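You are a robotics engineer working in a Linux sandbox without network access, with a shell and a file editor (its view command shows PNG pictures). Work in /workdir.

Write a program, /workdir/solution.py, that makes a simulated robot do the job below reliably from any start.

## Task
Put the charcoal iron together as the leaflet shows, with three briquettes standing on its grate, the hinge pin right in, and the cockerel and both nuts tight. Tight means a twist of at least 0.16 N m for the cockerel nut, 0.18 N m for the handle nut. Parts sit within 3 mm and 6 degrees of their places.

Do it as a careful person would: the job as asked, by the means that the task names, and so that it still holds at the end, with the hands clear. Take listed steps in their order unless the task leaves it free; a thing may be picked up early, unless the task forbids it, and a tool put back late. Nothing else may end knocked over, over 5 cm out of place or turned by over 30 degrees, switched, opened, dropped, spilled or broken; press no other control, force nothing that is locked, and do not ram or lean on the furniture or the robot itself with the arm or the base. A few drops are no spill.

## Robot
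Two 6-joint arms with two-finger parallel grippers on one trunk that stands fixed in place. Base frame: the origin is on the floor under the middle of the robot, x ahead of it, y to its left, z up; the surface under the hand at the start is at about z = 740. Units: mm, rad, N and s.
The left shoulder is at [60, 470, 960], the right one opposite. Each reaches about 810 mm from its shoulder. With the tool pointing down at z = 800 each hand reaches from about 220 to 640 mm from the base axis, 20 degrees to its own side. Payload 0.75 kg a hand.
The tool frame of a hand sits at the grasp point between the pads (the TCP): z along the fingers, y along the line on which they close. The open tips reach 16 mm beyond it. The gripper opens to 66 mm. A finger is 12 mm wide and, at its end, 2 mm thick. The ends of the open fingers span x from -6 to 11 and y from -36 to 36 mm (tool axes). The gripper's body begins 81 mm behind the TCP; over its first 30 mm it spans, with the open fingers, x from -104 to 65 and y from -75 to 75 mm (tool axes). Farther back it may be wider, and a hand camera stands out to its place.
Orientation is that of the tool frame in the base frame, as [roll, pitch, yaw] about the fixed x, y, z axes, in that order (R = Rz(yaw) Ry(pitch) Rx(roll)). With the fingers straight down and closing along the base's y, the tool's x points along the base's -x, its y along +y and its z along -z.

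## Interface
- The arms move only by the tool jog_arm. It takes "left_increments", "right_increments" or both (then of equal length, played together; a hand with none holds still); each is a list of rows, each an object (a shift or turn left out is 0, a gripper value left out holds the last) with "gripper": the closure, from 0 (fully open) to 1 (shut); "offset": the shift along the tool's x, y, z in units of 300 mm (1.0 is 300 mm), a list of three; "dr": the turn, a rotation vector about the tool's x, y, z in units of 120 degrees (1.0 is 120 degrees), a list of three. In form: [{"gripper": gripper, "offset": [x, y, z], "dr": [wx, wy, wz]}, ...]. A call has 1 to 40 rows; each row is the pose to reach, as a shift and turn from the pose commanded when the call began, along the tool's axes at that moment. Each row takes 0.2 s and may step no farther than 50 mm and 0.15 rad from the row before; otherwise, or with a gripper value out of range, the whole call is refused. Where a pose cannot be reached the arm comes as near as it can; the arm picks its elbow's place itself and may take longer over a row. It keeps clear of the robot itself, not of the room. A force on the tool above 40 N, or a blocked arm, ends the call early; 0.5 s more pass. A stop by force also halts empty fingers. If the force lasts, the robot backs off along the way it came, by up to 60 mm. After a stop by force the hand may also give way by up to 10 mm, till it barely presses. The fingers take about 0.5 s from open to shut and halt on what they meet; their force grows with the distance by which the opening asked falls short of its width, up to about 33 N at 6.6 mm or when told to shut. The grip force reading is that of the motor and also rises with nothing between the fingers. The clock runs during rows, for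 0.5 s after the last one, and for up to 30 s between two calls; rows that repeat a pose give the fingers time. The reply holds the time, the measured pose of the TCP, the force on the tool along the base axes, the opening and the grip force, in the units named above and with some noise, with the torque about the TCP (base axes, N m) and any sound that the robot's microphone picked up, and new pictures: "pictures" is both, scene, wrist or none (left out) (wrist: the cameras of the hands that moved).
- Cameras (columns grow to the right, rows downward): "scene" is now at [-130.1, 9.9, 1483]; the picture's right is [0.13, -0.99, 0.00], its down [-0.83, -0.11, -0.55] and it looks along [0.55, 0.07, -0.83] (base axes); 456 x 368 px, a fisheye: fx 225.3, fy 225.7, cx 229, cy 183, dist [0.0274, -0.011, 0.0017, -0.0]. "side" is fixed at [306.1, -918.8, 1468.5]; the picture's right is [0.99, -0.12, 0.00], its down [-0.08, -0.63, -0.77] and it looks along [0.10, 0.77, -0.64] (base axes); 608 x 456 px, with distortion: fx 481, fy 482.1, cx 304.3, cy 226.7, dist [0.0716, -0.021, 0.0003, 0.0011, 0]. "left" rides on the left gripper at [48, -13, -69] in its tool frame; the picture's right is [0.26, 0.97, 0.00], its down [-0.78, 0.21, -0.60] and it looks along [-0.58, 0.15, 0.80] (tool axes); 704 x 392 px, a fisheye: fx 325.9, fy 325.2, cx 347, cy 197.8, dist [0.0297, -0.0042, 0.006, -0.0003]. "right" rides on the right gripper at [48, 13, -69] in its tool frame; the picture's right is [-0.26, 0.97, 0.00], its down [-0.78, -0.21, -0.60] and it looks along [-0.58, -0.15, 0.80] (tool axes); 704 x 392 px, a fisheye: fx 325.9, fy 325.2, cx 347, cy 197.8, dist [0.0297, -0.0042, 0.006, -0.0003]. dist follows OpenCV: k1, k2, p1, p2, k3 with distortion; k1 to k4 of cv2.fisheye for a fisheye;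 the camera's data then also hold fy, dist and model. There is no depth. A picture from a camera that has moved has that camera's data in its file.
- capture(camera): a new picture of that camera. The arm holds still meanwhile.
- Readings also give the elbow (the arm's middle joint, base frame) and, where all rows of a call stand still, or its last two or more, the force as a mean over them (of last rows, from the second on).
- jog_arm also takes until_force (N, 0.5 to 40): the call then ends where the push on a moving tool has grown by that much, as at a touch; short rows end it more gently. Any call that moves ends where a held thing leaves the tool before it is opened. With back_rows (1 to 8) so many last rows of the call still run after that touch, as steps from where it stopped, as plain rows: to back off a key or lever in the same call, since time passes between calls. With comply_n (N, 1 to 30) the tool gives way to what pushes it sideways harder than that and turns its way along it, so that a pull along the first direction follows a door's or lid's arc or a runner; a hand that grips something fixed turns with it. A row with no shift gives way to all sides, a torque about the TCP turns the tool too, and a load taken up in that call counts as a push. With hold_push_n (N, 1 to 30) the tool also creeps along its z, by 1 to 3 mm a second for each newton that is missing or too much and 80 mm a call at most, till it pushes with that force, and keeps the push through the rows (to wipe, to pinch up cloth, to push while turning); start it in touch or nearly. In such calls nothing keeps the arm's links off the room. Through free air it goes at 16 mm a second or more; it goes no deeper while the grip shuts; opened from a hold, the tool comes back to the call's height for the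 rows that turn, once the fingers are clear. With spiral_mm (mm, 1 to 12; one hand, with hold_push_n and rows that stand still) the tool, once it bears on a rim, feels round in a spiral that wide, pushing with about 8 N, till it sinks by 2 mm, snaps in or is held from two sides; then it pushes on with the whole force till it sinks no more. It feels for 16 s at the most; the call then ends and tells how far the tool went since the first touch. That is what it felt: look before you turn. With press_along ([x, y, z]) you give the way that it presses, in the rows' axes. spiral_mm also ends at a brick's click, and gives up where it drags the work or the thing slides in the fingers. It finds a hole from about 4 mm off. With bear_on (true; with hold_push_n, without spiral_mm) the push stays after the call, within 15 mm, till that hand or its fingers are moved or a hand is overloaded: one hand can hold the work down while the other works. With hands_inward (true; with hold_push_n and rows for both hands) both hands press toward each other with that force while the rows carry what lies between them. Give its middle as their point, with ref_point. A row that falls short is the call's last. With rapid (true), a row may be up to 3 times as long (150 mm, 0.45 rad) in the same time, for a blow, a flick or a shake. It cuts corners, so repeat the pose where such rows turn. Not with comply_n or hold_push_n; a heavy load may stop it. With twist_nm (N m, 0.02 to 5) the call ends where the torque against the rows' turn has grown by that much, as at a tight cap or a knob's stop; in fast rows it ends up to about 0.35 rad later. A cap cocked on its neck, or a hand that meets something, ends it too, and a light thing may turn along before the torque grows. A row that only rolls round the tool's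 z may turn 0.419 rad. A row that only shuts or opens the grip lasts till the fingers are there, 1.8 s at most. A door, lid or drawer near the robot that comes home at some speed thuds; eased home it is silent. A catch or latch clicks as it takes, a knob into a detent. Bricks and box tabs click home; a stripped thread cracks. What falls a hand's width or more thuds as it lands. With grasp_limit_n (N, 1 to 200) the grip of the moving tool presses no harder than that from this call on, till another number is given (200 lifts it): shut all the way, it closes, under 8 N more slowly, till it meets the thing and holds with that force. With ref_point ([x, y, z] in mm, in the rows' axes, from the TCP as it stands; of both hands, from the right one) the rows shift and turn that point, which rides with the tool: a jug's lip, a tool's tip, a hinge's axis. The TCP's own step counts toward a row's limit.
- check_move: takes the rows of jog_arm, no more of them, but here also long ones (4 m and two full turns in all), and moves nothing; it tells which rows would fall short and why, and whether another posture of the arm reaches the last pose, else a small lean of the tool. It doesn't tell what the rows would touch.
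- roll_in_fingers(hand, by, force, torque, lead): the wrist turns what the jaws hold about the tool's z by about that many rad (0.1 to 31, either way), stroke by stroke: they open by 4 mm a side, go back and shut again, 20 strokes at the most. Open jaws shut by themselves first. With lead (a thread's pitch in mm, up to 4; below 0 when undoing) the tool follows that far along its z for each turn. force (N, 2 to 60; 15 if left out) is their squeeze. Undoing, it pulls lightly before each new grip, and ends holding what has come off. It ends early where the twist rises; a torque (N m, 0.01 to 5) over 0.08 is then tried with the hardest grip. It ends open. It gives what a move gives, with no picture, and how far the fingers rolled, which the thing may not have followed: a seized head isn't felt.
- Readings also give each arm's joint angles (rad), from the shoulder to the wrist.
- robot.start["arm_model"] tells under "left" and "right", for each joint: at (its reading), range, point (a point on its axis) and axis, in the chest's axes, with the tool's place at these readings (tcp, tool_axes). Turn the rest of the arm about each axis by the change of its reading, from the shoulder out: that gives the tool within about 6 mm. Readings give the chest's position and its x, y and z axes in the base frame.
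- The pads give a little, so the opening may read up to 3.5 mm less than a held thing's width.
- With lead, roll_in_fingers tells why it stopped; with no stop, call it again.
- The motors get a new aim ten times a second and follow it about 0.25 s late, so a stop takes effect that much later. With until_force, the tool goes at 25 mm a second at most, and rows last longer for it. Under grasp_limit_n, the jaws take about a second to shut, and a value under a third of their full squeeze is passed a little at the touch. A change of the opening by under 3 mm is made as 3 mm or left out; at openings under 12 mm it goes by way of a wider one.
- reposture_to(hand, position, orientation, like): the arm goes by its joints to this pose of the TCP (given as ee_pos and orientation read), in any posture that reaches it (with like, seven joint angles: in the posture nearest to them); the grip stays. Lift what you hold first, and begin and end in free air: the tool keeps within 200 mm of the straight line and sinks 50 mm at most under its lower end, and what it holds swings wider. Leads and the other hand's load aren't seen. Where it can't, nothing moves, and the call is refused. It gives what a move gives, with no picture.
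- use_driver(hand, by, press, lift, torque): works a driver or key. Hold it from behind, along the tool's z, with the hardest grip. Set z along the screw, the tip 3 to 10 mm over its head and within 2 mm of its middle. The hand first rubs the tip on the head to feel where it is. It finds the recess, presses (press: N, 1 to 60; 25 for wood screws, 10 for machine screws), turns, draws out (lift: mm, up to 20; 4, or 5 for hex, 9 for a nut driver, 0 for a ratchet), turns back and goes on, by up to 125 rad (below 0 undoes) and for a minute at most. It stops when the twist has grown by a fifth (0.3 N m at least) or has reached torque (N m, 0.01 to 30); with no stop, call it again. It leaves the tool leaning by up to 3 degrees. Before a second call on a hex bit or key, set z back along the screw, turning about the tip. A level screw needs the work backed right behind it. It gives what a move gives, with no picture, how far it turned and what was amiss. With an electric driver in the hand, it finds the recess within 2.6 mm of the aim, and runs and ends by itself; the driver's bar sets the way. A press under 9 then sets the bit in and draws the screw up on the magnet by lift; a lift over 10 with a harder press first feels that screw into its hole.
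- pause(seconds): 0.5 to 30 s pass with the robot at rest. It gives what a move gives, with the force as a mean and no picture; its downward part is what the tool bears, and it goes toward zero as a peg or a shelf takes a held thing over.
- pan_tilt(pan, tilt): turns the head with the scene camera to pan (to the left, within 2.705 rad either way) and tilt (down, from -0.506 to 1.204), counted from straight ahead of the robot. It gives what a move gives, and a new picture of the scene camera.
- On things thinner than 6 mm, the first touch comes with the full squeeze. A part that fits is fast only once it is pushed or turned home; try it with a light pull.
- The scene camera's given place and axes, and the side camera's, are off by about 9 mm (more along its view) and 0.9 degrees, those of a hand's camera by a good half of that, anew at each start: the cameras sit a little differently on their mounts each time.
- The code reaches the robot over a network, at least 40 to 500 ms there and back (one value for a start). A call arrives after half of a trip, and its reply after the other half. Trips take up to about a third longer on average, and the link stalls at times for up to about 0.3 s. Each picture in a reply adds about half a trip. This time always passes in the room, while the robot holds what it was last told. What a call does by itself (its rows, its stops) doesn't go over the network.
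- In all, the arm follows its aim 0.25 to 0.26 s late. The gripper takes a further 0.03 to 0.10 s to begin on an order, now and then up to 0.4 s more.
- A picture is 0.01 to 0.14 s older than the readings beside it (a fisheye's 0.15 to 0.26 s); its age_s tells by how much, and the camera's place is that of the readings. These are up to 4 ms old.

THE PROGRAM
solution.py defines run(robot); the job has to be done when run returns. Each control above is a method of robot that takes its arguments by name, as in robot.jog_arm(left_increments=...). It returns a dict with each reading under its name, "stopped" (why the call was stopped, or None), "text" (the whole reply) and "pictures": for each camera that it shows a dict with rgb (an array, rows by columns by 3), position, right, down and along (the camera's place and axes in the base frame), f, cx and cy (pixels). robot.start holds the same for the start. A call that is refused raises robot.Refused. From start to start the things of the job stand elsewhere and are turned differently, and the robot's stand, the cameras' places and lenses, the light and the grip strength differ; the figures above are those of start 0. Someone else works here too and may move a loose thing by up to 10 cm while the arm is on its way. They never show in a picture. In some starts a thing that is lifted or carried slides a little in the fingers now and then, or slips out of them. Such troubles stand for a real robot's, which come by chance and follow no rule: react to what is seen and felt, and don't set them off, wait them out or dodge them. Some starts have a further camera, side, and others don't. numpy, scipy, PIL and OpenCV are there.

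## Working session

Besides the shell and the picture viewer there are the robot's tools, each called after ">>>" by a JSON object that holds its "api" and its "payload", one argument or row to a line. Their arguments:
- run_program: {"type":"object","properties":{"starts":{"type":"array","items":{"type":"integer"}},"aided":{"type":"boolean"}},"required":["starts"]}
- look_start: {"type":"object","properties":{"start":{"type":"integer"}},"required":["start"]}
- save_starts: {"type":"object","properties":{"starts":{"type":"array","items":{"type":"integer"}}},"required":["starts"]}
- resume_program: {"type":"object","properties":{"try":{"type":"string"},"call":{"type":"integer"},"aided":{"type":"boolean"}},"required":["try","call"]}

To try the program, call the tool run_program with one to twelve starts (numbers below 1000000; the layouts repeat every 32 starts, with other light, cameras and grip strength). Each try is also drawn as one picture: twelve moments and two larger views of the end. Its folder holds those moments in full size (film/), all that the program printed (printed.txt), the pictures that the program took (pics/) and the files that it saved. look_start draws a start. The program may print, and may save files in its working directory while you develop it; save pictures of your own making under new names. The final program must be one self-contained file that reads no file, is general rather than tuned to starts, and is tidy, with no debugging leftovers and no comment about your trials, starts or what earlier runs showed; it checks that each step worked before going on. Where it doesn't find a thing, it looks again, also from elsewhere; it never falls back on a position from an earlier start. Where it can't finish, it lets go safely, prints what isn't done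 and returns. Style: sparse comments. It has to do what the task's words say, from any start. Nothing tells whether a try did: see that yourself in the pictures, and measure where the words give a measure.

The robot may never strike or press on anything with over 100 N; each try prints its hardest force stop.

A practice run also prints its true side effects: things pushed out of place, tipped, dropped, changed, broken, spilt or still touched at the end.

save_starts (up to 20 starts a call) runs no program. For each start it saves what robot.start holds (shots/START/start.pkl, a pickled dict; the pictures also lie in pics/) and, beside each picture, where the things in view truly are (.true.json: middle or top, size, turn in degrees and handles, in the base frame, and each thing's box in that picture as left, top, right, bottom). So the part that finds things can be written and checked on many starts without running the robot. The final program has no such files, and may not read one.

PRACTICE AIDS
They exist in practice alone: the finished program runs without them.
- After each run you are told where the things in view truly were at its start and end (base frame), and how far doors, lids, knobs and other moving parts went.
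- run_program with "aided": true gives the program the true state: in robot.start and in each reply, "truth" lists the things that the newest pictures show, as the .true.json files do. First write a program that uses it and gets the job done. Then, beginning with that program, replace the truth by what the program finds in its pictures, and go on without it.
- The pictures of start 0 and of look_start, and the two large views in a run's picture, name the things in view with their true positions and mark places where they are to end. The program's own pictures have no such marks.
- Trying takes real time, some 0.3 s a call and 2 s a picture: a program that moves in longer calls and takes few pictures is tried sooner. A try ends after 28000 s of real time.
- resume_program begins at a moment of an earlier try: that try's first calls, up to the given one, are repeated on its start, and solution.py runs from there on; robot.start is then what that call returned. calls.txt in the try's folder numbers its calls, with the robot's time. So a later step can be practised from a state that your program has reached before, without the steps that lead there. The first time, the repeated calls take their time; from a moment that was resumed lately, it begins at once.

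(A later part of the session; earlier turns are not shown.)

>>> {"api": "run_program", "payload": {
  "starts": [18,21]
}}

```text
start 18: the program ran to its end; ended at 148 s after 76 calls; force stops 0; side effects: none; picture: runs/015_start18/film.png
truly, at the start (base frame, mm): charcoal iron body middle [465.0, -89.0, 787.0], turned 143.0 degrees; air shutter middle [395.0, -275.0, 754.0], turned -74.0 degrees; fire grate middle [471.0, 208.0, 768.0], turned -90.0 degrees; charcoal briquette middle [590.0, 337.0, 762.0], turned 25.0 degrees; charcoal briquette middle [672.0, 141.0, 762.0], turned -62.0 degrees; charcoal briquette middle [623.0, 72.0, 762.0], turned 22.0 degrees; iron lid middle [342.0, 212.0, 792.0], turned -88.0 degrees; hinge pin middle [431.0, -470.0, 756.0], turned -90.0 degrees; heat shield middle [569.0, -364.0, 759.0], turned -102.0 degrees; wooden handle middle [292.0, -53.0, 752.0], turned 98.0 degrees; short sleeve middle [536.0, -240.0, 750.0], turned 153.0 degrees; long sleeve middle [266.0, -248.0, 759.0], turned -112.0 degrees; short sleeve middle [609.0, -250.0, 750.0], turned -23.0 degrees; long sleeve middle [281.0, -367.0, 759.0], turned -60.0 degrees; cockerel nut middle [389.0, -539.0, 753.0], turned 39.0 degrees; handle nut middle [459.0, -568.0, 747.0], turned 115.0 degrees
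truly, at the end (base frame, mm): charcoal iron body middle [465.0, -89.0, 787.0], turned 143.0 degrees; air shutter middle [395.0, -275.0, 754.0], turned -74.0 degrees; fire grate middle [471.0, 208.0, 768.0], turned -90.0 degrees; charcoal briquette middle [590.0, 337.0, 762.0], turned 25.0 degrees; charcoal briquette middle [672.0, 141.0, 762.0], turned -62.0 degrees; charcoal briquette middle [623.0, 72.0, 762.0], turned 22.0 degrees; iron lid middle [342.0, 212.0, 792.0], turned -88.0 degrees; hinge pin middle [431.0, -470.0, 756.0], turned -90.0 degrees; heat shield middle [569.0, -364.0, 759.0], turned -102.0 degrees; wooden handle middle [292.0, -53.0, 752.0], turned 98.0 degrees; short sleeve middle [536.0, -240.0, 750.0], turned 153.0 degrees; long sleeve middle [266.0, -248.0, 759.0], turned -112.0 degrees; short sleeve middle [609.0, -250.0, 750.0], turned -23.0 degrees; long sleeve middle [281.0, -367.0, 759.0], turned -60.0 degrees; cockerel nut middle [389.0, -539.0, 753.0], turned 39.0 degrees; handle nut middle [459.0, -568.0, 747.0], turned 115.0 degrees
rms xy [1.04 0.91 0.84 0.73 0.94 0.69 0.64] z [2.1  1.26 1.13 1.09 1.27 1.48 0.86] mean z [ 1.66 -0.92 -0.07 -0.24  0.28  0.49 -0.54] [0.13 0.77 0.41 0.07 0.14 0.13] [-0.03  1.    0.35 -0.06  0.23 -0.09] 10

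start 21: the program ran to its end; ended at 145 s after 76 calls; force stops 0; side effects: none; picture: runs/015_start21/film.png
truly, at the start (base frame, mm): charcoal iron body middle [487.0, -93.0, 787.0], turned 6.0 degrees; air shutter middle [600.0, -523.0, 746.0], turned -113.0 degrees; fire grate middle [461.0, 211.0, 768.0], turned -81.0 degrees; charcoal briquette middle [598.0, 316.0, 762.0], turned 19.0 degrees; charcoal briquette middle [681.0, 217.0, 762.0], turned 70.0 degrees; charcoal briquette middle [598.0, 76.0, 762.0], turned 48.0 degrees; iron lid middle [291.0, 172.0, 792.0], turned -97.0 degrees; hinge pin middle [338.0, -444.0, 756.0], turned -102.0 degrees; heat shield middle [509.0, -437.0, 759.0], turned -81.0 degrees; wooden handle middle [279.0, -45.0, 752.0], turned -87.0 degrees; short sleeve middle [332.0, -110.0, 750.0], turned 61.0 degrees; long sleeve middle [383.0, -277.0, 767.0], turned -6.0 degrees; short sleeve middle [308.0, -162.0, 750.0], turned 49.0 degrees; long sleeve middle [360.0, -550.0, 759.0], turned -139.0 degrees; cockerel nut middle [407.0, -629.0, 749.0], turned 172.0 degrees; handle nut middle [489.0, -560.0, 747.0], turned 72.0 degrees
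truly, at the end (base frame, mm): charcoal iron body middle [487.0, -93.0, 787.0], turned 6.0 degrees; air shutter middle [600.0, -523.0, 746.0], turned -113.0 degrees; fire grate middle [461.0, 211.0, 768.0], turned -81.0 degrees; charcoal briquette middle [598.0, 316.0, 762.0], turned 19.0 degrees; charcoal briquette middle [681.0, 217.0, 762.0], turned 70.0 degrees; charcoal briquette middle [598.0, 76.0, 762.0], turned 48.0 degrees; iron lid middle [291.0, 172.0, 792.0], turned -97.0 degrees; hinge pin middle [338.0, -444.0, 756.0], turned -102.0 degrees; heat shield middle [509.0, -437.0, 759.0], turned -81.0 degrees; wooden handle middle [279.0, -45.0, 752.0], turned -87.0 degrees; short sleeve middle [332.0, -110.0, 750.0], turned 61.0 degrees; long sleeve middle [383.0, -277.0, 767.0], turned -6.0 degrees; short sleeve middle [308.0, -162.0, 750.0], turned 49.0 degrees; long sleeve middle [360.0, -550.0, 759.0], turned -139.0 degrees; cockerel nut middle [407.0, -629.0, 749.0], turned 172.0 degrees; handle nut middle [489.0, -560.0, 747.0], turned 72.0 degrees
rms xy [0.88 0.96 0.83 0.81 1.22 0.93 0.84] z [2.13 1.21 0.92 1.21 2.32 1.1  1.69] mean z [ 1.51 -0.41 -0.29 -0.03  1.21  0.45 -1.12] [0.14 0.8  0.29 0.08 0.09 0.14] [ 0.    1.19  0.3  -0.02  0.17  0.01] 10
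```

```bash
cd /workdir && python3 - <<'E'
import cv2,numpy as np,glob
g=lambda im:(255*(im/255.)**.7).astype(np.uint8)
cv2.imwrite('v/a.png',np.hstack([cv2.resize(g(cv2.imread(sorted(glob.glob(f'runs/015_start{s}/pics/*scene.png'))[-1])),None,fx=1.5,fy=1.5) for s in(18,21)]))
E
export OMP_NUM_THREADS=1; python3 t14.py 015_start21 right 12 40 | cut -c1-150
```

```text
12 4 daim [ 0.    0.   -0.    0.14  0.   -0.  ] dq [-0.01 -0.11  0.15  0.04 -0.15 -0.02] err [ 0.16  2.07  0.19 -0.16 -0.04 -0.31]
13 4 daim [ 0.    1.46  1.67  0.08 -2.36  0.14] dq [-0.07  0.04  1.3   0.28 -1.96  0.22] err [ 0.09  0.65 -0.18  0.03  0.37 -0.24]
14 4 daim [ 0.    0.51  0.82 -0.23 -1.02 -0.33] dq [ 0.01  0.4   0.83 -0.25 -1.14 -0.05] err [ 0.1   0.54 -0.17  0.02  0.24  0.05]
15 3 daim [ 0.    0.23  0.42  0.16 -0.53  0.  ] dq [ 0.01  0.23  0.31 -0.04 -0.42  0.13] err [ 0.11  0.54 -0.28 -0.19  0.35  0.18]
16 4 daim [ 0.    0.18  0.37  0.05 -0.51 -0.02] dq [-0.    0.06  0.54 -0.   -0.6   0.  ] err [ 0.11  0.42 -0.11 -0.23  0.25  0.2 ]
17 4 daim [ 0.    0.26  0.28  0.04 -0.51 -0.07] dq [-0.02  0.12  0.58 -0.   -0.7  -0.02] err [ 0.08  0.28  0.19 -0.27  0.07  0.24]
18 5 daim [ 0.    0.46  0.36  0.04 -0.8  -0.05] dq [ 0.03  0.58  0.21  0.17 -0.55 -0.02] err [ 0.11  0.39  0.04 -0.15  0.32  0.27]
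19 16 daim [ 1.63 -7.53  2.46 -0.28  3.8  54.49] dq [ 1.28 -5.9   2.45 -0.1   3.72 53.86] err [-0.25  2.03  0.03  0.04  0.24 -0.36]
20 4 daim [ 0.08  2.16  1.71  0.   -2.88  0.15] dq [ 0.11  0.39  1.9   0.09 -3.02  0.26] err [-0.22  0.26  0.22  0.13  0.1  -0.26]
21 4 daim [ 0.    0.4   0.53  0.06 -0.75 -0.34] dq [ 0.02  0.41  0.43  0.   -0.84  0.02] err [-0.19  0.26  0.12  0.07  0.01  0.1 ]
22 3 daim [ 0.    0.23  0.35 -0.04 -0.43 -0.04] dq [ 0.01  0.44  0.1  -0.05 -0.17 -0.2 ] err [-0.18  0.47 -0.13  0.07  0.27 -0.06]
23 4 daim [-0.    0.09  0.38  0.   -0.52  0.38] dq [ 0.03 -0.03  0.91  0.03 -0.71  0.07] err [-0.15  0.35  0.39  0.1   0.08 -0.36]
24 4 daim [-0.22  0.22  0.12 -0.02 -0.49  0.03] dq [ 0.03  0.33 -0.28 -0.13 -0.08  0.52] err [ 0.1   0.47 -0.02 -0.01  0.49  0.13]
25 5 daim [-0.03  0.36  0.59  0.16 -1.04 -0.49] dq [-0.02  0.19  0.57  0.16 -1.15 -0.47] err [ 0.1   0.29 -0.03 -0.    0.38  0.15]
26 10 daim [ -4.   -16.03  21.93   1.22 -22.12 -22.21] dq [ -3.99 -14.53  22.05   0.97 -22.26 -22.21] err [ 0.11  1.79  0.09 -0.25  0.24  0.15]
27 4 daim [-0.    2.88  1.28  0.19 -2.55 -0.06] dq [ 0.02  1.49  1.04  0.11 -2.52 -0.08] err [ 0.13  0.4  -0.16 -0.33  0.27  0.13]
28 4 daim [-0.    0.37  0.57  0.08 -0.99 -0.  ] dq [-0.03  0.33  0.58  0.07 -0.79 -0.08] err [ 0.1   0.36 -0.14 -0.34  0.47  0.05]
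29 3 daim [ 0.    0.29  0.27  0.04 -0.66  0.  ] dq [ 0.01  0.29  0.18 -0.04 -0.59  0.02] err [ 0.11  0.36 -0.24 -0.42  0.54  0.06]
30 3 daim [-0.    0.27  0.26  0.06 -0.56 -0.  ] dq [ 0.01  0.34  0.17  0.01 -0.5   0.  ] err [ 0.13  0.42 -0.33 -0.48  0.6   0.07]
31 4 daim [ 0.    0.3   0.3   0.06 -0.62  0.  ] dq [ 0.01  0.16  0.56  0.22 -0.85  0.29] err [ 0.14  0.28 -0.07 -0.32  0.37  0.35]
32 4 daim [-0.    0.63  0.28 -0.15 -0.88 -0.19] dq [-0.    0.81  0.21  0.04 -0.91 -0.16] err [ 0.13  0.47 -0.14 -0.13  0.34  0.38]
33 13 daim [ -0.65  -0.05 -14.85  -1.67  29.73  30.02] dq [ -0.64  -0.29 -13.73  -1.45  29.02  29.44] err [ 0.14  0.24  0.98  0.1  -0.37 -0.2 ]
34 4 daim [-0.    0.78  1.79 -0.   -2.37  0.05] dq [-0.04  1.03  0.83  0.08 -1.64  0.1 ] err [ 0.1   0.48  0.01  0.18  0.35 -0.15]
35 4 daim [ 0.    0.29  0.78 -0.02 -1.24 -0.31] dq [ 0.02  0.04  0.81 -0.06 -1.39  0.04] err [0.12 0.23 0.04 0.14 0.21 0.2 ]
36 3 daim [-0.    0.33  0.41 -0.03 -0.59 -0.05] dq [-0.01  0.24  0.42 -0.02 -0.72 -0.  ] err [0.11 0.15 0.06 0.15 0.09 0.24]
37 4 daim [ 0.    0.3   0.3   0.   -0.44 -0.04] dq [-0.02  0.63  0.21 -0.04 -0.22 -0.52] err [ 0.09  0.48 -0.02  0.11  0.31 -0.24]
38 4 daim [ 0.    0.13  0.33 -0.   -0.63  0.48] dq [-0.02  0.04  0.46 -0.14 -0.9   0.66] err [ 0.07  0.4   0.11 -0.03  0.04 -0.06]
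39 5 daim [ 0.25  0.42  0.46  0.09 -0.87 -0.38] dq [-0.02  0.27  0.47  0.12 -0.77 -0.41] err [-0.2   0.24  0.12  0.    0.14 -0.1 ]
40 18 daim [  1.57  18.65 -40.17  -0.    21.35 -61.07] dq [  1.57  18.87 -39.68   0.06  21.21 -60.68] err [-0.21  0.46  0.61  0.06  0.    0.29]
```

View /workdir/v/a.png

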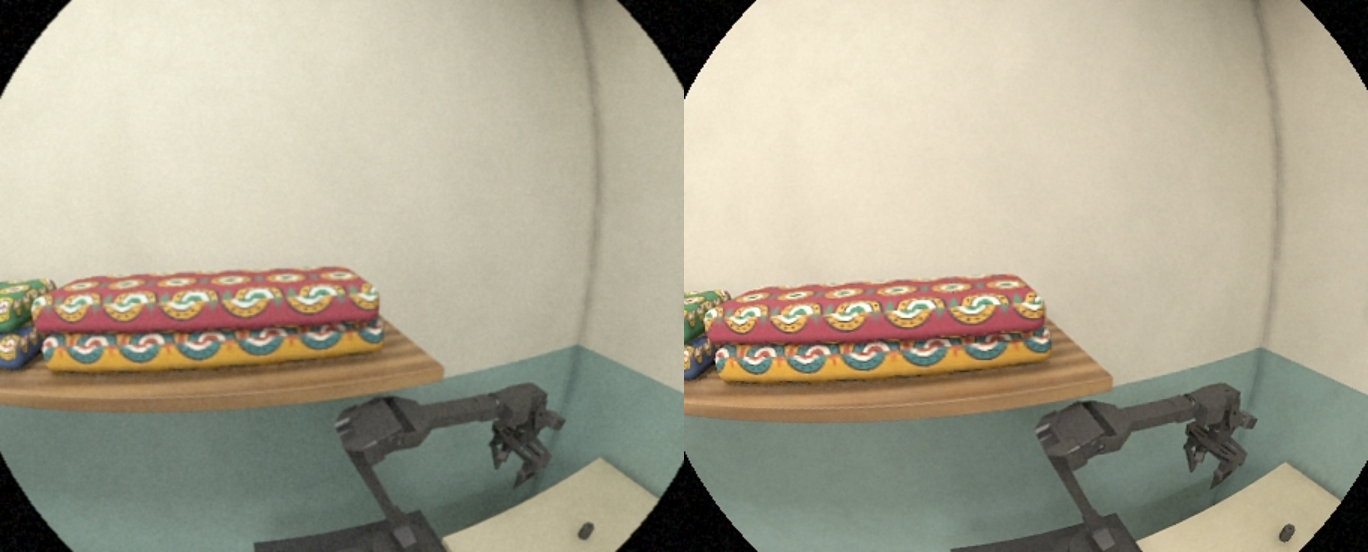

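```bash
cd /workdir; ls; wc -l src/*.py devtail.py; cat mk.sh
```

```text
all6.sh
boxfit.py
cam.py
dev.py
devtail.py
ex0.py
kin.pkl
kin.py
lib.py
mk.sh
models.py
ob.pkl
par.json
pics
plot.py
rec.py
runs
sheet.py
shots
show.py
solution.py
src
src_v1
start0
t1.py
t10.py
t11.py
t12.py
t13.py
t14.py
t2.py
t3.py
t4.py
t5.py
t6.py
t7.py
t8.py
t9.py
truth0.pkl
v
worlds
x1.py
x2.py
   99 src/a_geom.py
  135 src/b_shape.py
  159 src/c_parts.py
  209 src/d_view.py
  183 src/e_arm.py
  300 src/f_world.py
  107 src/g_kinds.py
  219 src/h_shop.py
  238 src/i_plan.py
  137 src/j_hands.py
  154 src/k_job.py
   88 devtail.py
 2028 total
#!/bin/bash
cd /workdir; cat src/*.py devtail.py > solution.py; echo "STOP_AT=${1:-99}" >> solution.py; python3 -c "
exec(open('solution.py').read())" && echo built
```

```bash
cd /workdir; cat src/a_geom.py src/b_shape.py src/c_parts.py
```

```text
"""Assembles the charcoal iron with two arms, guided by the cameras on the hands.

The parts' edges are fitted in the pictures, and one Kalman filter follows the parts' poses together with
the errors of the arms' joints and camera mounts. Lengths are in mm, poses are 4 x 4 matrices.
"""
import copy
from collections import Counter
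from functools import lru_cache
from types import SimpleNamespace

import cv2
import numpy as np
from scipy.ndimage import uniform_filter
from scipy.spatial import ConvexHull
from scipy.spatial.transform import Rotation

DEG = np.pi / 180
X, Y, Z = np.eye(3)
TABLE = 740.0
norm = np.linalg.norm


class Trouble(Exception):
    """A step did not work."""


# Geometry

def unit(v):
    return v / (norm(v, axis=-1, keepdims=True) + 1e-12)


def frame(p=(0, 0, 0), R=None):
    T = np.zeros(np.shape(p)[:-1] + (4, 4)) + np.eye(4)
    T[..., :3, 3] = p
    if R is not None:
        T[..., :3, :3] = R
    return T


def shift(x=0.0, y=0.0, z=0.0):
    return frame(np.stack(np.broadcast_arrays(x, y, z), -1))


def skew(v):
    return np.array([[0, -v[2], v[1]], [v[2], 0, -v[0]], [-v[1], v[0], 0]])


def turn(axis, degrees):
    a = np.asarray(degrees)[..., None, None] * DEG
    K = skew(axis)
    return frame(np.zeros(a.shape[:-2] + (3,)), np.eye(3) + np.sin(a) * K + (1 - np.cos(a)) * (K @ K))


def twist(v):
    return frame(v[..., :3], Rotation.from_rotvec(v[..., 3:]).as_matrix())


def untwist(T):
    return np.concatenate([T[..., :3, 3], Rotation.from_matrix(T[..., :3, :3]).as_rotvec()], -1)


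def inv(T):
    R = np.swapaxes(T[..., :3, :3], -1, -2)
    return frame(-(R @ T[..., :3, 3:])[..., 0], R)


def carry(T, P):
    P = np.asarray(P)
    return P @ np.swapaxes(T[..., :3, :3], -1, -2) + (T[..., None, :3, 3] if P.ndim > 1 else T[..., :3, 3])


def adjoint(T):
    R = T[:3, :3]
    return np.block([[R, skew(T[:3, 3]) @ R], [np.zeros((3, 3)), R]])


def heading(v):
    return np.arctan2(v[..., 1], v[..., 0]) / DEG


def wrap(degrees):
    return (degrees + 180) % 360 - 180


def angle(a, b):
    return np.arccos(np.clip((unit(a) * unit(b)).sum(-1), -1, 1)) / DEG


def blend(A, B, t):
    return A @ twist(untwist(inv(A) @ B) * np.asarray(t)[..., None])


def spread(mm, degrees):
    return np.diag(np.r_[np.broadcast_to(mm, 3), np.broadcast_to(degrees, 3) * DEG] ** 2)


def mesh(*ranges):
    return [a.ravel() for a in np.meshgrid(*ranges, indexing="ij")]


# Shapes

class Piece:
    """A stack of outlines (counter-clockwise about the stacking direction) joined by facets."""

    def __init__(self, rings, tone, solid=True, drawn=True):
        r = np.array(rings, float)
        nxt = np.roll(r, -1, 1)
        side = unit(np.cross(nxt[1:] - r[:-1], r[1:] - nxt[:-1]))
        cap = unit(np.cross(r - r[:, :1], nxt - r[:, :1]).sum(1))
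        faces = np.concatenate([np.broadcast_to(-cap[0], side[:1].shape), side,
                                np.broadcast_to(cap[-1], side[:1].shape)])
        around = np.stack([r, nxt, faces[:-1], faces[1:]], 2).reshape(-1, 4, 3)
        along = np.stack([r[:-1], r[1:], np.roll(side, 1, 1), side], 2).reshape(-1, 4, 3)
        self.edges = np.concatenate([around, along])
        if callable(drawn):
            self.edges = self.edges[drawn(self.edges[:, :2].mean(1))]
        elif not drawn:
            self.edges = self.edges[:0]
        self.sharp = (self.edges[:, 2] * self.edges[:, 3]).sum(1) < 0.78
        self.points = r.reshape(-1, 3) if solid else None
        self.tone = tone

    def moved(self, T):
        self.edges = np.concatenate([carry(T, self.edges[:, :2]), self.edges[:, 2:] @ T[:3, :3].T], 1)
        if self.points is not None:
            self.points = carry(T, self.points)
        return self


def prism(outline, z0, z1, tone, **options):
    return Piece([[(x, y, z) for x, y in outline] for z in (z0, z1)], tone, **options)


def box(xs, ys, zs, tone, **options):
    (a, b), (c, d) = sorted(xs), sorted(ys)
    return prism([(a, c), (b, c), (b, d), (a, d)], *zs, tone, **options)


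def circle(radius, n=20, x=0.0, y=0.0):
    a = np.arange(n) * 2 * np.pi / n
    return np.c_[x + radius * np.cos(a), y + radius * np.sin(a)]


def lathe(profile, tone, n=20, x=0.0, y=0.0, **options):
    return Piece([np.c_[circle(r, n, x, y), np.full(n, z)] for r, z in profile], tone, **options)


def mark(outline, z, tone, closed=True):
    """A line on a face that looks along +z, such as a hole's rim."""
    piece = prism(outline, z - 1, z, tone, solid=False)
    n = len(outline)
    piece.edges = piece.edges[n:2 * n - (not closed)]
    piece.edges[:, 2] = Z
    piece.sharp = np.ones(len(piece.edges), bool)
    return piece


class Shape:
    def __init__(self, pieces):
        self.edges = np.concatenate([p.edges for p in pieces])
        self.sharp = np.concatenate([p.sharp for p in pieces])
        self.tone = np.concatenate([np.full(len(p.edges), p.tone) for p in pieces])
        self.hulls = [ConvexHull(p.points) for p in pieces if p.points is not None]
        planes = [np.unique(h.equations.round(4), axis=0) for h in self.hulls]
        self.planes = np.concatenate(planes).astype(np.float32)
        self.first = np.cumsum([0] + [len(p) for p in planes[:-1]])
        self.corners = np.concatenate([h.points[h.vertices] for h in self.hulls])
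        self.centre = (self.corners.min(0) + self.corners.max(0)) / 2
        self.half = np.ptp(self.corners, axis=0) / 2
        self.radius = norm(self.corners - self.centre, axis=1).max()

    @lru_cache(None)
    def skin(self, pitch):
        """Points all over the surface, about pitch apart."""
        points = [self.corners]
        for hull in self.hulls:
            for a, b, c in hull.points[hull.simplices]:
                n = int(1.5 * max(norm(b - a), norm(c - b), norm(a - c)) / pitch) + 1
                i, j = np.tril_indices(n + 1)
                points.append(a + np.outer(i / n, b - a) + np.outer(j / n, c - b))
        points = np.concatenate(points)
        points = points[self.depth(points) > -0.5]
        points = points[np.argsort(-norm(points - self.centre, axis=1))]
        return points[np.unique(np.round(points / pitch), axis=0, return_index=True)[1]]

    def depth(self, P):
        """Roughly the distance of points from the shape, negative inside."""
        d = np.float32(P) @ self.planes[:, :3].T + self.planes[:, 3]
        return np.maximum.reduceat(d, self.first, axis=1).min(1)

    def distance(self, P):
        """The least distance of each set of points from the shape, a lower bound where it is large."""
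        d = (abs(P - self.centre) - self.half).max(-1)
        near = d < 16
        if near.any():
            d[near] = np.maximum(d[near], self.depth(P[near]))
        return d.min(-1)

    def hides(self, eye, P, grow=-0.25, reach=1.0):
        """Whether the shape lies between the eye and each point."""
        ray = P - eye
        t = np.clip(ray @ (self.centre - eye) / (ray * ray).sum(1), 0, reach)
        near = norm(eye + ray * t[:, None] - self.centre, axis=1) < self.radius + max(grow, 0)
        out = np.zeros(len(P), bool)
        if near.any():
            rate = np.float32(ray[near]) @ self.planes[:, :3].T
            rate[rate == 0] = 1e-9
            t = np.float32(grow - self.planes[:, :3] @ eye - self.planes[:, 3]) / rate
            enter = np.maximum.reduceat(np.where(rate < 0, t, 0), self.first, axis=1)
            leave = np.minimum.reduceat(np.where(rate > 0, t, reach), self.first, axis=1)
            out[near] = (np.maximum(enter, 0) < np.minimum(leave, reach)).any(1)
        return out

    def seen_edges(self, eye, pitch):
        """Points on the edges that show from the eye, about pitch (rad) apart."""
        a, b, n1, n2 = self.edges.transpose(1, 0, 2)
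        sight = eye - (a + b) / 2
        f1, f2 = (n1 * sight).sum(1) > 0, (n2 * sight).sum(1) > 0
        use = np.flatnonzero((f1 != f2) | (self.sharp & f1))
        seen = norm(np.cross(b - a, unit(sight)), axis=1) / norm(sight, axis=1)
        ends = np.cumsum(seen[use]) / pitch
        at = np.arange(0.5, ends[-1], 1.0) if len(use) else np.zeros(0)
        k = np.searchsorted(ends, at)
        e = use[k]
        t = 1 - (ends[k] - at) * pitch / seen[e]
        P = a[e] + (b - a)[e] * t[:, None]
        out = unit(np.cross((b - a)[e], P - eye))
        out *= np.where((out * (n1 + n2)[e]).sum(1) < 0, -1, 1)[:, None]
        keep = ~self.hides(eye, P)
        beyond = P + out * norm(P - eye, axis=1)[:, None] * 0.005
        rim = (f1 != f2)[e] & ~self.hides(eye, beyond, 0, 9)
        return SimpleNamespace(P=P[keep], out=out[keep], rim=rim[keep], tone=self.tone[e][keep])


# The parts. The iron's frame has its origin under the rear wall, x toward the nose and z up.

IRON, STEEL, BRASS, RED, WOOD, BARE, BORE = range(7)
STATIONS = np.array([0, 24.8, 63.7, 104.2, 134.7, 164.7, 195.3, 220])
WIDTHS = np.array([43.8, 49.8, 53.7, 52.8, 47.7, 36.7, 19.3, 1.3])
SOLE, RIM, WALL, DECK, LID = 7.8, 78.2, 4.0, 166.7, 2.8
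HINGE_X, HINGE_Z, LUG = -12.9, 86.5, 41.7
FRONT_STUD, FRONT_TOP = 189.0, 92.4
STUDS, STUD_TOP = (30.0, 140.0), 102.3
SHORT, LONG = 20.0, 38.0
BIRD = np.array([
    (3.2, 14.8), (4.4, 20.4), (16.2, 29.6), (14.6, 37.2), (18.9, 36.2), (14.9, 44.9), (19.6, 43.0), (17.2, 49.0),
    (11.1, 51.2), (5.6, 45.5), (3.6, 36.7), (-1.4, 33.6), (-7.0, 37.5), (-9.1, 44.1), (-10.0, 52.9), (-15.2, 53.8),
    (-19.1, 51.8), (-18.4, 48.0), (-22.4, 45.6), (-17.7, 44.1), (-17.6, 40.9), (-15.7, 39.1), (-15.8, 30.5),
    (-12.3, 23.3), (-5.7, 18.9), (-4.7, 13.9)])
BOTH = (-1, 1)


def half_width(x):
    return np.interp(x, STATIONS, WIDTHS)


def mirrored(x, w):
    return np.r_[np.c_[x, -np.array(w)], np.c_[x, w][::-1]]


def wall_piece(a, b, side, z, **options):
    u, v = half_width([a, b])
    outline = np.array([(a, u - WALL), (b, v - WALL), (b, v), (a, u)]) * [1, side]
    return prism(outline[::side], z, RIM, IRON, **options)


def body_shape():
    def top(middle):
        return middle[:, 2] > RIM - 1

    outline = mirrored(STATIONS, WIDTHS)
    nose = np.r_[DECK, STATIONS[6:]]
    pieces = [prism(outline, SOLE, RIM - 5, IRON, solid=False, drawn=lambda middle: middle[:, 2] < RIM - 12),
              prism(outline, 0, SOLE, STEEL, drawn=False),
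              prism(mirrored(nose, half_width(nose)), SOLE, RIM, IRON, drawn=top),
              box((0, WALL), (-WIDTHS[0], WIDTHS[0]), (SOLE, RIM), IRON, drawn=top),
              lathe([(2.8, RIM), (2.8, FRONT_TOP)], STEEL, 12, FRONT_STUD),
              box((-7.2, 0), (-17, 17), (9.5, 16.5), IRON),
              mark(circle(11, 16, 34.5), 0, IRON).moved(turn(Y, -90))]
    notches = 21 + 20.96 * np.arange(7)
    for s in BOTH:
        pieces += [box((-21.6, 0), (s * 34.2, s * LUG), (65, 95), IRON),
                   box((-7.2, 0), (s * 17, s * 26), (9.5, 46.4), IRON)]
        pieces += [mark(circle(3.65, 12, HINGE_X, s * HINGE_Z), y, IRON).moved(turn(X, 90 * s)) for y in (-34.2, LUG)]
        pieces += [wall_piece(a, b, s, SOLE, drawn=False) for a, b in zip(STATIONS, np.r_[STATIONS[1:5], DECK])]
        pieces += [wall_piece(a, b, s, RIM - 5, solid=False, drawn=top)
                   for a, b in zip(np.r_[WALL, notches + 6], np.r_[notches - 6, DECK])]
    return Shape(pieces)


def lid_shape():
    return Shape([prism(mirrored(STATIONS, WIDTHS), 0, LID, IRON),
                  box((-21, 0), (-32.8, 32.8), (0, 15.5), IRON),
                  box((65.8, 107.7), (-7.7, 7.7), (LID, 16.5), IRON),
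                  mark(circle(4.4, 12, FRONT_STUD + 0.3), LID, IRON),
                  *(lathe([(2.8, LID), (2.8, STUD_TOP)], STEEL, 12, x) for x in STUDS),
                  *(mark(circle(3.5, 12, -13.1, s * 7.8), 32.8, IRON).moved(turn(X, 90 * s)) for s in BOTH)])


def grate_shape():
    outline = mirrored([0, 19.1, 58.4, 99, 129.7, 160], [39, 44.1, 48.2, 47.3, 42.1, 29.6])
    return Shape([prism(outline, 5.9, 9.5, IRON), prism(outline * [0.9, 0.8] + [8, 0], 0, 5.9, IRON, drawn=False),
                  *(box((x - 1.8, x + 1.8), (-12.6, 12.6), (9.5, 56), IRON) for x in (53.4, 101.7)),
                  *(box((4.6, 155.4), (s * 22.1, s * 23.8), (9.5, 13.3), IRON) for s in BOTH)])


def briquette_shape():
    return Shape([lathe([(19, 0), (19, 44)], IRON, 6), mark(circle(4.5, 12), 44, IRON)])


def shutter_shape():
    return Shape([prism(mirrored([0, 2.6, 46], [18.2, 20.8, 20.8]), 0, 2.6, BRASS),
                  box((34.3, 45.6), (-8.8, 8.8), (2.6, 12.5), BRASS)])


def pin_shape():
    return Shape([lathe([(6, 0), (8, 2), (8, 16)], BRASS), lathe([(2.45, 16), (2.45, 99), (1.2, 104)], STEEL, 12)])


def cockerel_shape():
    lobes = [0, 1, 24, 25], [1, 2, 11, 22, 23, 24], [2, 3, 5, 7, 8, 9, 10, 11], [11, 12, 13, 21, 22], \
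        [13, 14, 15, 16, 17, 19, 21]
    bird = [prism(BIRD, -3.5, 3.5, BRASS, solid=False)] + [prism(BIRD[i], -3.5, 3.5, BRASS, drawn=False) for i in lobes]
    return Shape([*(piece.moved(turn(X, 90)) for piece in bird),
                  lathe([(12.5, 0), (12.5, 4.4), (10.8, 9.5), (6.8, 14.9)], BRASS),
                  mark(circle(4), 0, BRASS).moved(turn(X, 180))])


def sleeve_shape(length):
    return Shape([lathe([(8.1, 0), (8.1, length)], STEEL), mark(circle(3.45), length, STEEL),
                  mark(circle(3.45), 0, STEEL).moved(turn(X, 180))])


def shield_shape():
    a = np.linspace(0, np.pi / 2, 6)
    corner = np.c_[55.7 + 18.3 * np.cos(a), 8.7 + 18.3 * np.sin(a)]
    half = np.r_[corner, corner[::-1] * [-1, 1]]
    return Shape([prism(np.r_[half, -half], 0, 2, BRASS), *(mark(circle(3.6, 12, s * 55), 2, BRASS) for s in BOTH)])


def handle_shape():
    grip = lathe([(11.6 - 2.2 * u * u, 39.5 * u) for u in np.linspace(-1, 1, 7)], RED)
    return Shape([grip.moved(shift(z=11.5) @ turn(Y, 90)),
                  *(box((s * 39.5, s * 72), (-11.5, 11.5), (0, 23), RED) for s in BOTH),
                  *(mark(circle(4.4, 12, s * 55.4), 23, RED) for s in BOTH)])


def nut_shape():
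    return Shape([lathe([(7.7, 0), (7.7, 5.8)], BRASS), lathe([(12.7, 5.8), (12.7, 13.4), (11.7, 14.8)], BRASS),
                  mark(circle(3), 14.8, BRASS)])


def board_shape():
    return Shape([box((-80, 80), (-125, 125), (0, 8), WOOD), box((15.5, 73.5), (10.2, 30.2), (8, 23.7), WOOD),
                  box((65.8, 76.6), (-79, -61.2), (8, 16.1), WOOD),
                  *(lathe([(2.7, 8), (2.7, 17.3)], WOOD, 8, -55, y) for y in range(-100, 101, 50))])


def stand_shape():
    return Shape([box((-50, 50), (-35, 35), (0, 6), WOOD),
                  *(box((s * 26, s * 34), (t * 27.5, t * 35), (6, 19), WOOD) for s in BOTH for t in BOTH)])


def leaflet_shape():
    side = [(0, 0), (200, 0), (129, 265), (122, 268), (-3, 3)]
    return Shape([prism(side, -207, 207, STEEL, drawn=False).moved(turn(X, 90))])


@lru_cache(None)
def finger_shape(gap):
    side = np.array([(8.4, 16), (19.7, -39.5), (26.8, -46.7), (28.8, -52.9), (28.4, -59.6), (26.8, -65.4),
                     (24, -81), (-26, -81), (-20.6, -39.5), (-1.5, 16)])
    inner = gap / 2 + 0.09 * (16 - side[:, 1])
    outer = gap / 2 + np.where(side[:, 1] > 0, 1.9, 25.3 + 0.32 * (-39.5 - side[:, 1]))
    pieces = []
    for s in BOTH:
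        rings = np.array([np.c_[side[:, 0], s * y, side[:, 1]] for y in (inner, outer)])[::s]
        pieces += [Piece(rings, IRON, solid=False, drawn=lambda middle: middle[:, 2] > -64),
                   Piece(rings[:, [0, 1, 8, 9]], IRON, drawn=False), Piece(rings[:, 1:9], IRON, drawn=False)]
    return Shape(pieces)


@lru_cache(None)
def palm_shape(side):
    return Shape([box((-26, 26), (-76, 76), (-125, -81), IRON), box((-35, 35), (-35, 35), (-215, -125), IRON),
                  box((-106, -55), (-24, 24), (-150, -92), IRON), box((-60, -26), (-24, 24), (-160, -120), IRON),
                  box((36, 64), (0, side * 26), (-92, -60), IRON)])


PLATFORM = Shape([box((-400, 182), (-640, 640), (TABLE, 835), IRON),
                  *(lathe([(80, 835), (80, 1000)], IRON, 12, 60, s * 470) for s in BOTH)])
```

```bash
cd /workdir; cat src/e_arm.py
```

```text
# The arms. Their six joints are the waist, shoulder, elbow, forearm roll, wrist pitch and wrist roll.

LOW = np.array([-1.9, -1.815, 0.035, -3.054, 0.15, -3.054])
HIGH = np.array([1.9, 1.2217, 3.1067, 3.054, 2.199, 3.054])
UPPER_ARM, CRANK, FOREARM, HAND = np.hypot(300, 59.55), np.arctan2(59.55, 300), 300.0, 199.8
OPEN = 66.0
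DOWN = turn(Y, 180)
PAD = shift(3.4, 0, 10)
# How far each joint comes to rest from its aim, by weight and by friction
SAG, DRAG = np.array([[0, 0.9, 0.5, 0, 0, 0], [0.08, 0.6, 0.3, 0.07, 0.12, 0.14]]) * DEG
NOISE = [0.3, 0.08, 0.04, 0.3]


def shoulder(side):
    return np.array([60.0, -470.0 * side, 960.0])


def forward(side, q):
    a = np.moveaxis(np.asarray(q), -1, 0) / DEG
    return (frame(shoulder(side)) @ turn(Z, side * a[0]) @ turn(Y, a[1]) @ shift(59.55, 0, 300) @ turn(Y, a[2] - 90)
            @ shift(FOREARM) @ turn(X, side * a[3]) @ turn(Y, a[4]) @ turn(X, side * a[5]) @ shift(HAND) @ turn(Y, 90))


def inverse(side, T):
    """The joints for tool poses, and how far (rad) they are from a limit, negative beyond it."""
    w = T[..., :3, 3] - T[..., :3, 2] * HAND - shoulder(side)
    waist, r = np.arctan2(w[..., 1], w[..., 0]), np.hypot(w[..., 0], w[..., 1])
    spare = UPPER_ARM + FOREARM - 6 - norm(w, axis=-1)
    d = np.clip(norm(w, axis=-1), 30, UPPER_ARM + FOREARM - 3)
    rise = np.arctan2(r, w[..., 2])
    upper = rise - np.arccos((UPPER_ARM ** 2 + d * d - FOREARM ** 2) / (2 * UPPER_ARM * d))
    pitch = np.arctan2(UPPER_ARM * np.cos(upper) - d * np.cos(rise), d * np.sin(rise) - UPPER_ARM * np.sin(upper))
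    M = turn(Y, -pitch / DEG) @ turn(Z, -waist / DEG) @ T @ turn(Y, -90)
    q = np.stack([side * waist, upper - CRANK, pitch + np.pi / 2 - upper + CRANK,
                  side * np.arctan2(M[..., 1, 0], -M[..., 2, 0]), np.arccos(np.clip(M[..., 0, 0], -1, 1)),
                  side * np.arctan2(M[..., 0, 1], M[..., 0, 2])], -1)
    return q, np.minimum(np.minimum(q - LOW, HIGH - q).min(-1), spare / 100)


def attitude(yaw=0.0, lean=0.0, toward=0.0):
    """A tool that points down, turned by yaw and then leant so that its fingers point toward a heading."""
    return turn(Z, toward) @ turn(Y, -np.asarray(lean)) @ turn(Z, np.asarray(yaw) - toward) @ DOWN


def eased(n):
    t = np.arange(1, n + 1) / n
    return t - 0.4 * np.sin(2 * np.pi * t) / (2 * np.pi)


class Arm:
    """One arm. Its joints truly stand at the readings plus the offsets, which the filter finds."""

    def __init__(self, robot, name, slot):
        self.robot, self.name, self.side = robot, name, 1 if name == "right" else -1
        self.slot, self.mount_slot = slice(slot, slot + 6), slice(slot + 6, slot + 12)
        self.offsets, self.sense, self.drag = np.zeros(6), np.zeros(6), DRAG.copy()
        self.doubt = np.diag(np.r_[np.zeros(6), 0.3 * DRAG] ** 2)
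        self.unlearn()
        self.held, self.opening, self.halted = None, OPEN, False
        self.take(robot.start)
        self.lose_step()
        self.read_at_picture = self.read
        self.mount = inv(self.reading) @ camera_pose(robot.start["pictures"][name])

    def take(self, reply):
        def value(key):
            return np.array(reply[f"{self.name}_{key}"])

        self.reply = reply
        self.reading = frame(value("ee_pos"), Rotation.from_euler("xyz", value("orientation")).as_matrix())
        self.read = inverse(self.side, self.reading)[0]
        self.gap, self.force = float(value("finger_gap")), value("wrist_force")
        return reply

    @property
    def joints(self):
        return self.read + self.offsets

    @property
    def pose(self):
        return forward(self.side, self.joints)

    @property
    def goal(self):
        """The joints that the arm was last sent to."""
        return self.target + self.offsets

    def jacobian(self, q):
        return untwist(inv(forward(self.side, q)) @ forward(self.side, q + 1e-5 * np.eye(6))).T / 1e-5

    def solve(self, T):
        q, slack = inverse(self.side, T)
        return q, np.minimum(slack, np.minimum(q - self.offsets - LOW, HIGH - q + self.offsets).min(-1))

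    def play(self, path, opening=None, rest=0, **options):
        """Runs one call through a path of joints, aiming past them by their lag, and lets the arm rest for some rows."""
        aims, aim, place = [], self.aim, self.read
        self.sense = np.zeros(6)
        for self.target in np.asarray(path) - self.offsets:
            moving = abs(self.target - place) > 0.04 * DEG
            self.sense = np.where(moving, np.sign(self.target - place), self.sense)
            place = np.where(moving, self.target, place)
            aim = np.where(self.sense != 0, self.target - self.sag + self.sense * self.drag, aim)
            aims.append(np.clip(aim, LOW - 0.05 * np.eye(6)[4], HIGH))
        self.aim, start = aims[-1], self.aim
        return self.send(inv(forward(self.side, start)) @ forward(self.side, aims), opening, rest, **options)

    def send(self, moves, opening=None, rest=0, **options):
        rows = [{"offset": (s[:3] / 300).tolist(), "dr": (s[3:] / (120 * DEG)).tolist()} for s in untwist(moves)]
        rows += rows[-1:] * rest
        if opening is not None:
            self.opening = opening
            rows = [dict(row, gripper=1 - opening / OPEN) for row in rows]
        reply = self.take(self.robot.jog_arm(**{self.name + "_increments": rows}, **options))
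        self.halted = bool(reply["stopped"]) or "out of reach" in reply["text"]
        if self.halted or {"hold_push_n", "comply_n"} & set(options):
            self.lose_step()
        return reply

    def lose_step(self):
        """A call that ends early or gives way leaves the commanded pose known only roughly."""
        self.target, self.aim, self.in_step = self.read, self.read - self.sag, False

    def regain_step(self):
        self.aim = np.clip(self.read - self.sag, LOW + 0.02, HIGH - 0.02)
        T = forward(self.side, self.aim)
        self.take(self.robot.reposture_to(
            hand=self.name, position=T[:3, 3].tolist(), like=np.insert(self.aim, 2, 0).tolist(),
            orientation=Rotation.from_matrix(T[:3, :3]).as_euler("xyz").tolist()))
        self.target, self.in_step = self.read, True

    def unlearn(self):
        """The sag changes with the posture and the load."""
        self.sag = SAG.copy()
        self.doubt[:6] = self.doubt[:, :6] = 0
        self.doubt[:6, :6] = np.diag((np.array([0.08, 0.5, 0.5, 0.2, 0.3, 0.2]) * DEG) ** 2)

    def between(self, a, b, step):
        """Joints on the way from a to b, near enough to one another to be rows."""
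        T = forward(self.side, a + np.outer(np.linspace(0, 1, 11), b - a))
        moves = untwist(inv(T[:-1]) @ T[1:])
        rows = max(norm(moves[:, :3], axis=1).max() / step, norm(moves[:, 3:], axis=1).max() / 0.12)
        return a + np.outer(eased(int(14 * rows) + 1), b - a)

    def follow(self, path, opening=None, rest=0, **options):
        for i in range(0, len(path), 22):
            last = i + 22 >= len(path)
            reply = self.play(path[i:i + 22], opening, rest * last, **{k: v for k, v in options.items() if last or k != "pictures"})
            if self.halted:
                break
        return reply

    def glide(self, T, step=12, opening=None, rest=2, **options):
        """Moves the tool in a straight line."""
        start = forward(self.side, self.goal)
        move = untwist(inv(start) @ T)
        n = int(max(norm(move[:3]) / step, norm(move[3:]) / 0.08)) + 1
        return self.follow(self.solve(blend(start, T, np.arange(1, n + 1) / n))[0], opening, rest, **options)

    def miss(self, point=PAD):
        """How far a point of the tool is from where it was sent, in the robot's axes."""
        return (forward(self.side, self.goal) @ point - self.pose @ point)[:3, 3]

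    def tune(self):
        """Learns the joints' sag and drag from where the last move, a free one, has ended."""
        moved = self.sense != 0
        J = self.jacobian(self.joints)
        back = np.linalg.inv(J)
        noise = back @ spread(NOISE[0], NOISE[1]) @ back.T + np.eye(6) * (NOISE[2] * DEG) ** 2
        H = np.c_[np.eye(6), -np.diag(self.sense)][moved]
        self.doubt[:6, :6] += noise * NOISE[3] + np.diag((np.array([0, 0.03, 0.03, 0, 0, 0]) * DEG) ** 2)
        gain = np.linalg.solve(H @ self.doubt @ H.T + noise[moved][:, moved], H @ self.doubt).T
        change = gain @ (self.read - self.target)[moved]
        self.sag, self.drag = self.sag + change[:6], np.maximum(self.drag + change[6:], 0)
        self.doubt -= gain @ H @ self.doubt
        self.sense = np.zeros(6)

    def grip(self, opening, **options):
        """Moves the fingers alone."""
        self.opening = opening
        return self.take(self.robot.jog_arm(**{self.name + "_increments": [{"gripper": 1 - opening / OPEN}]}, **options))
```

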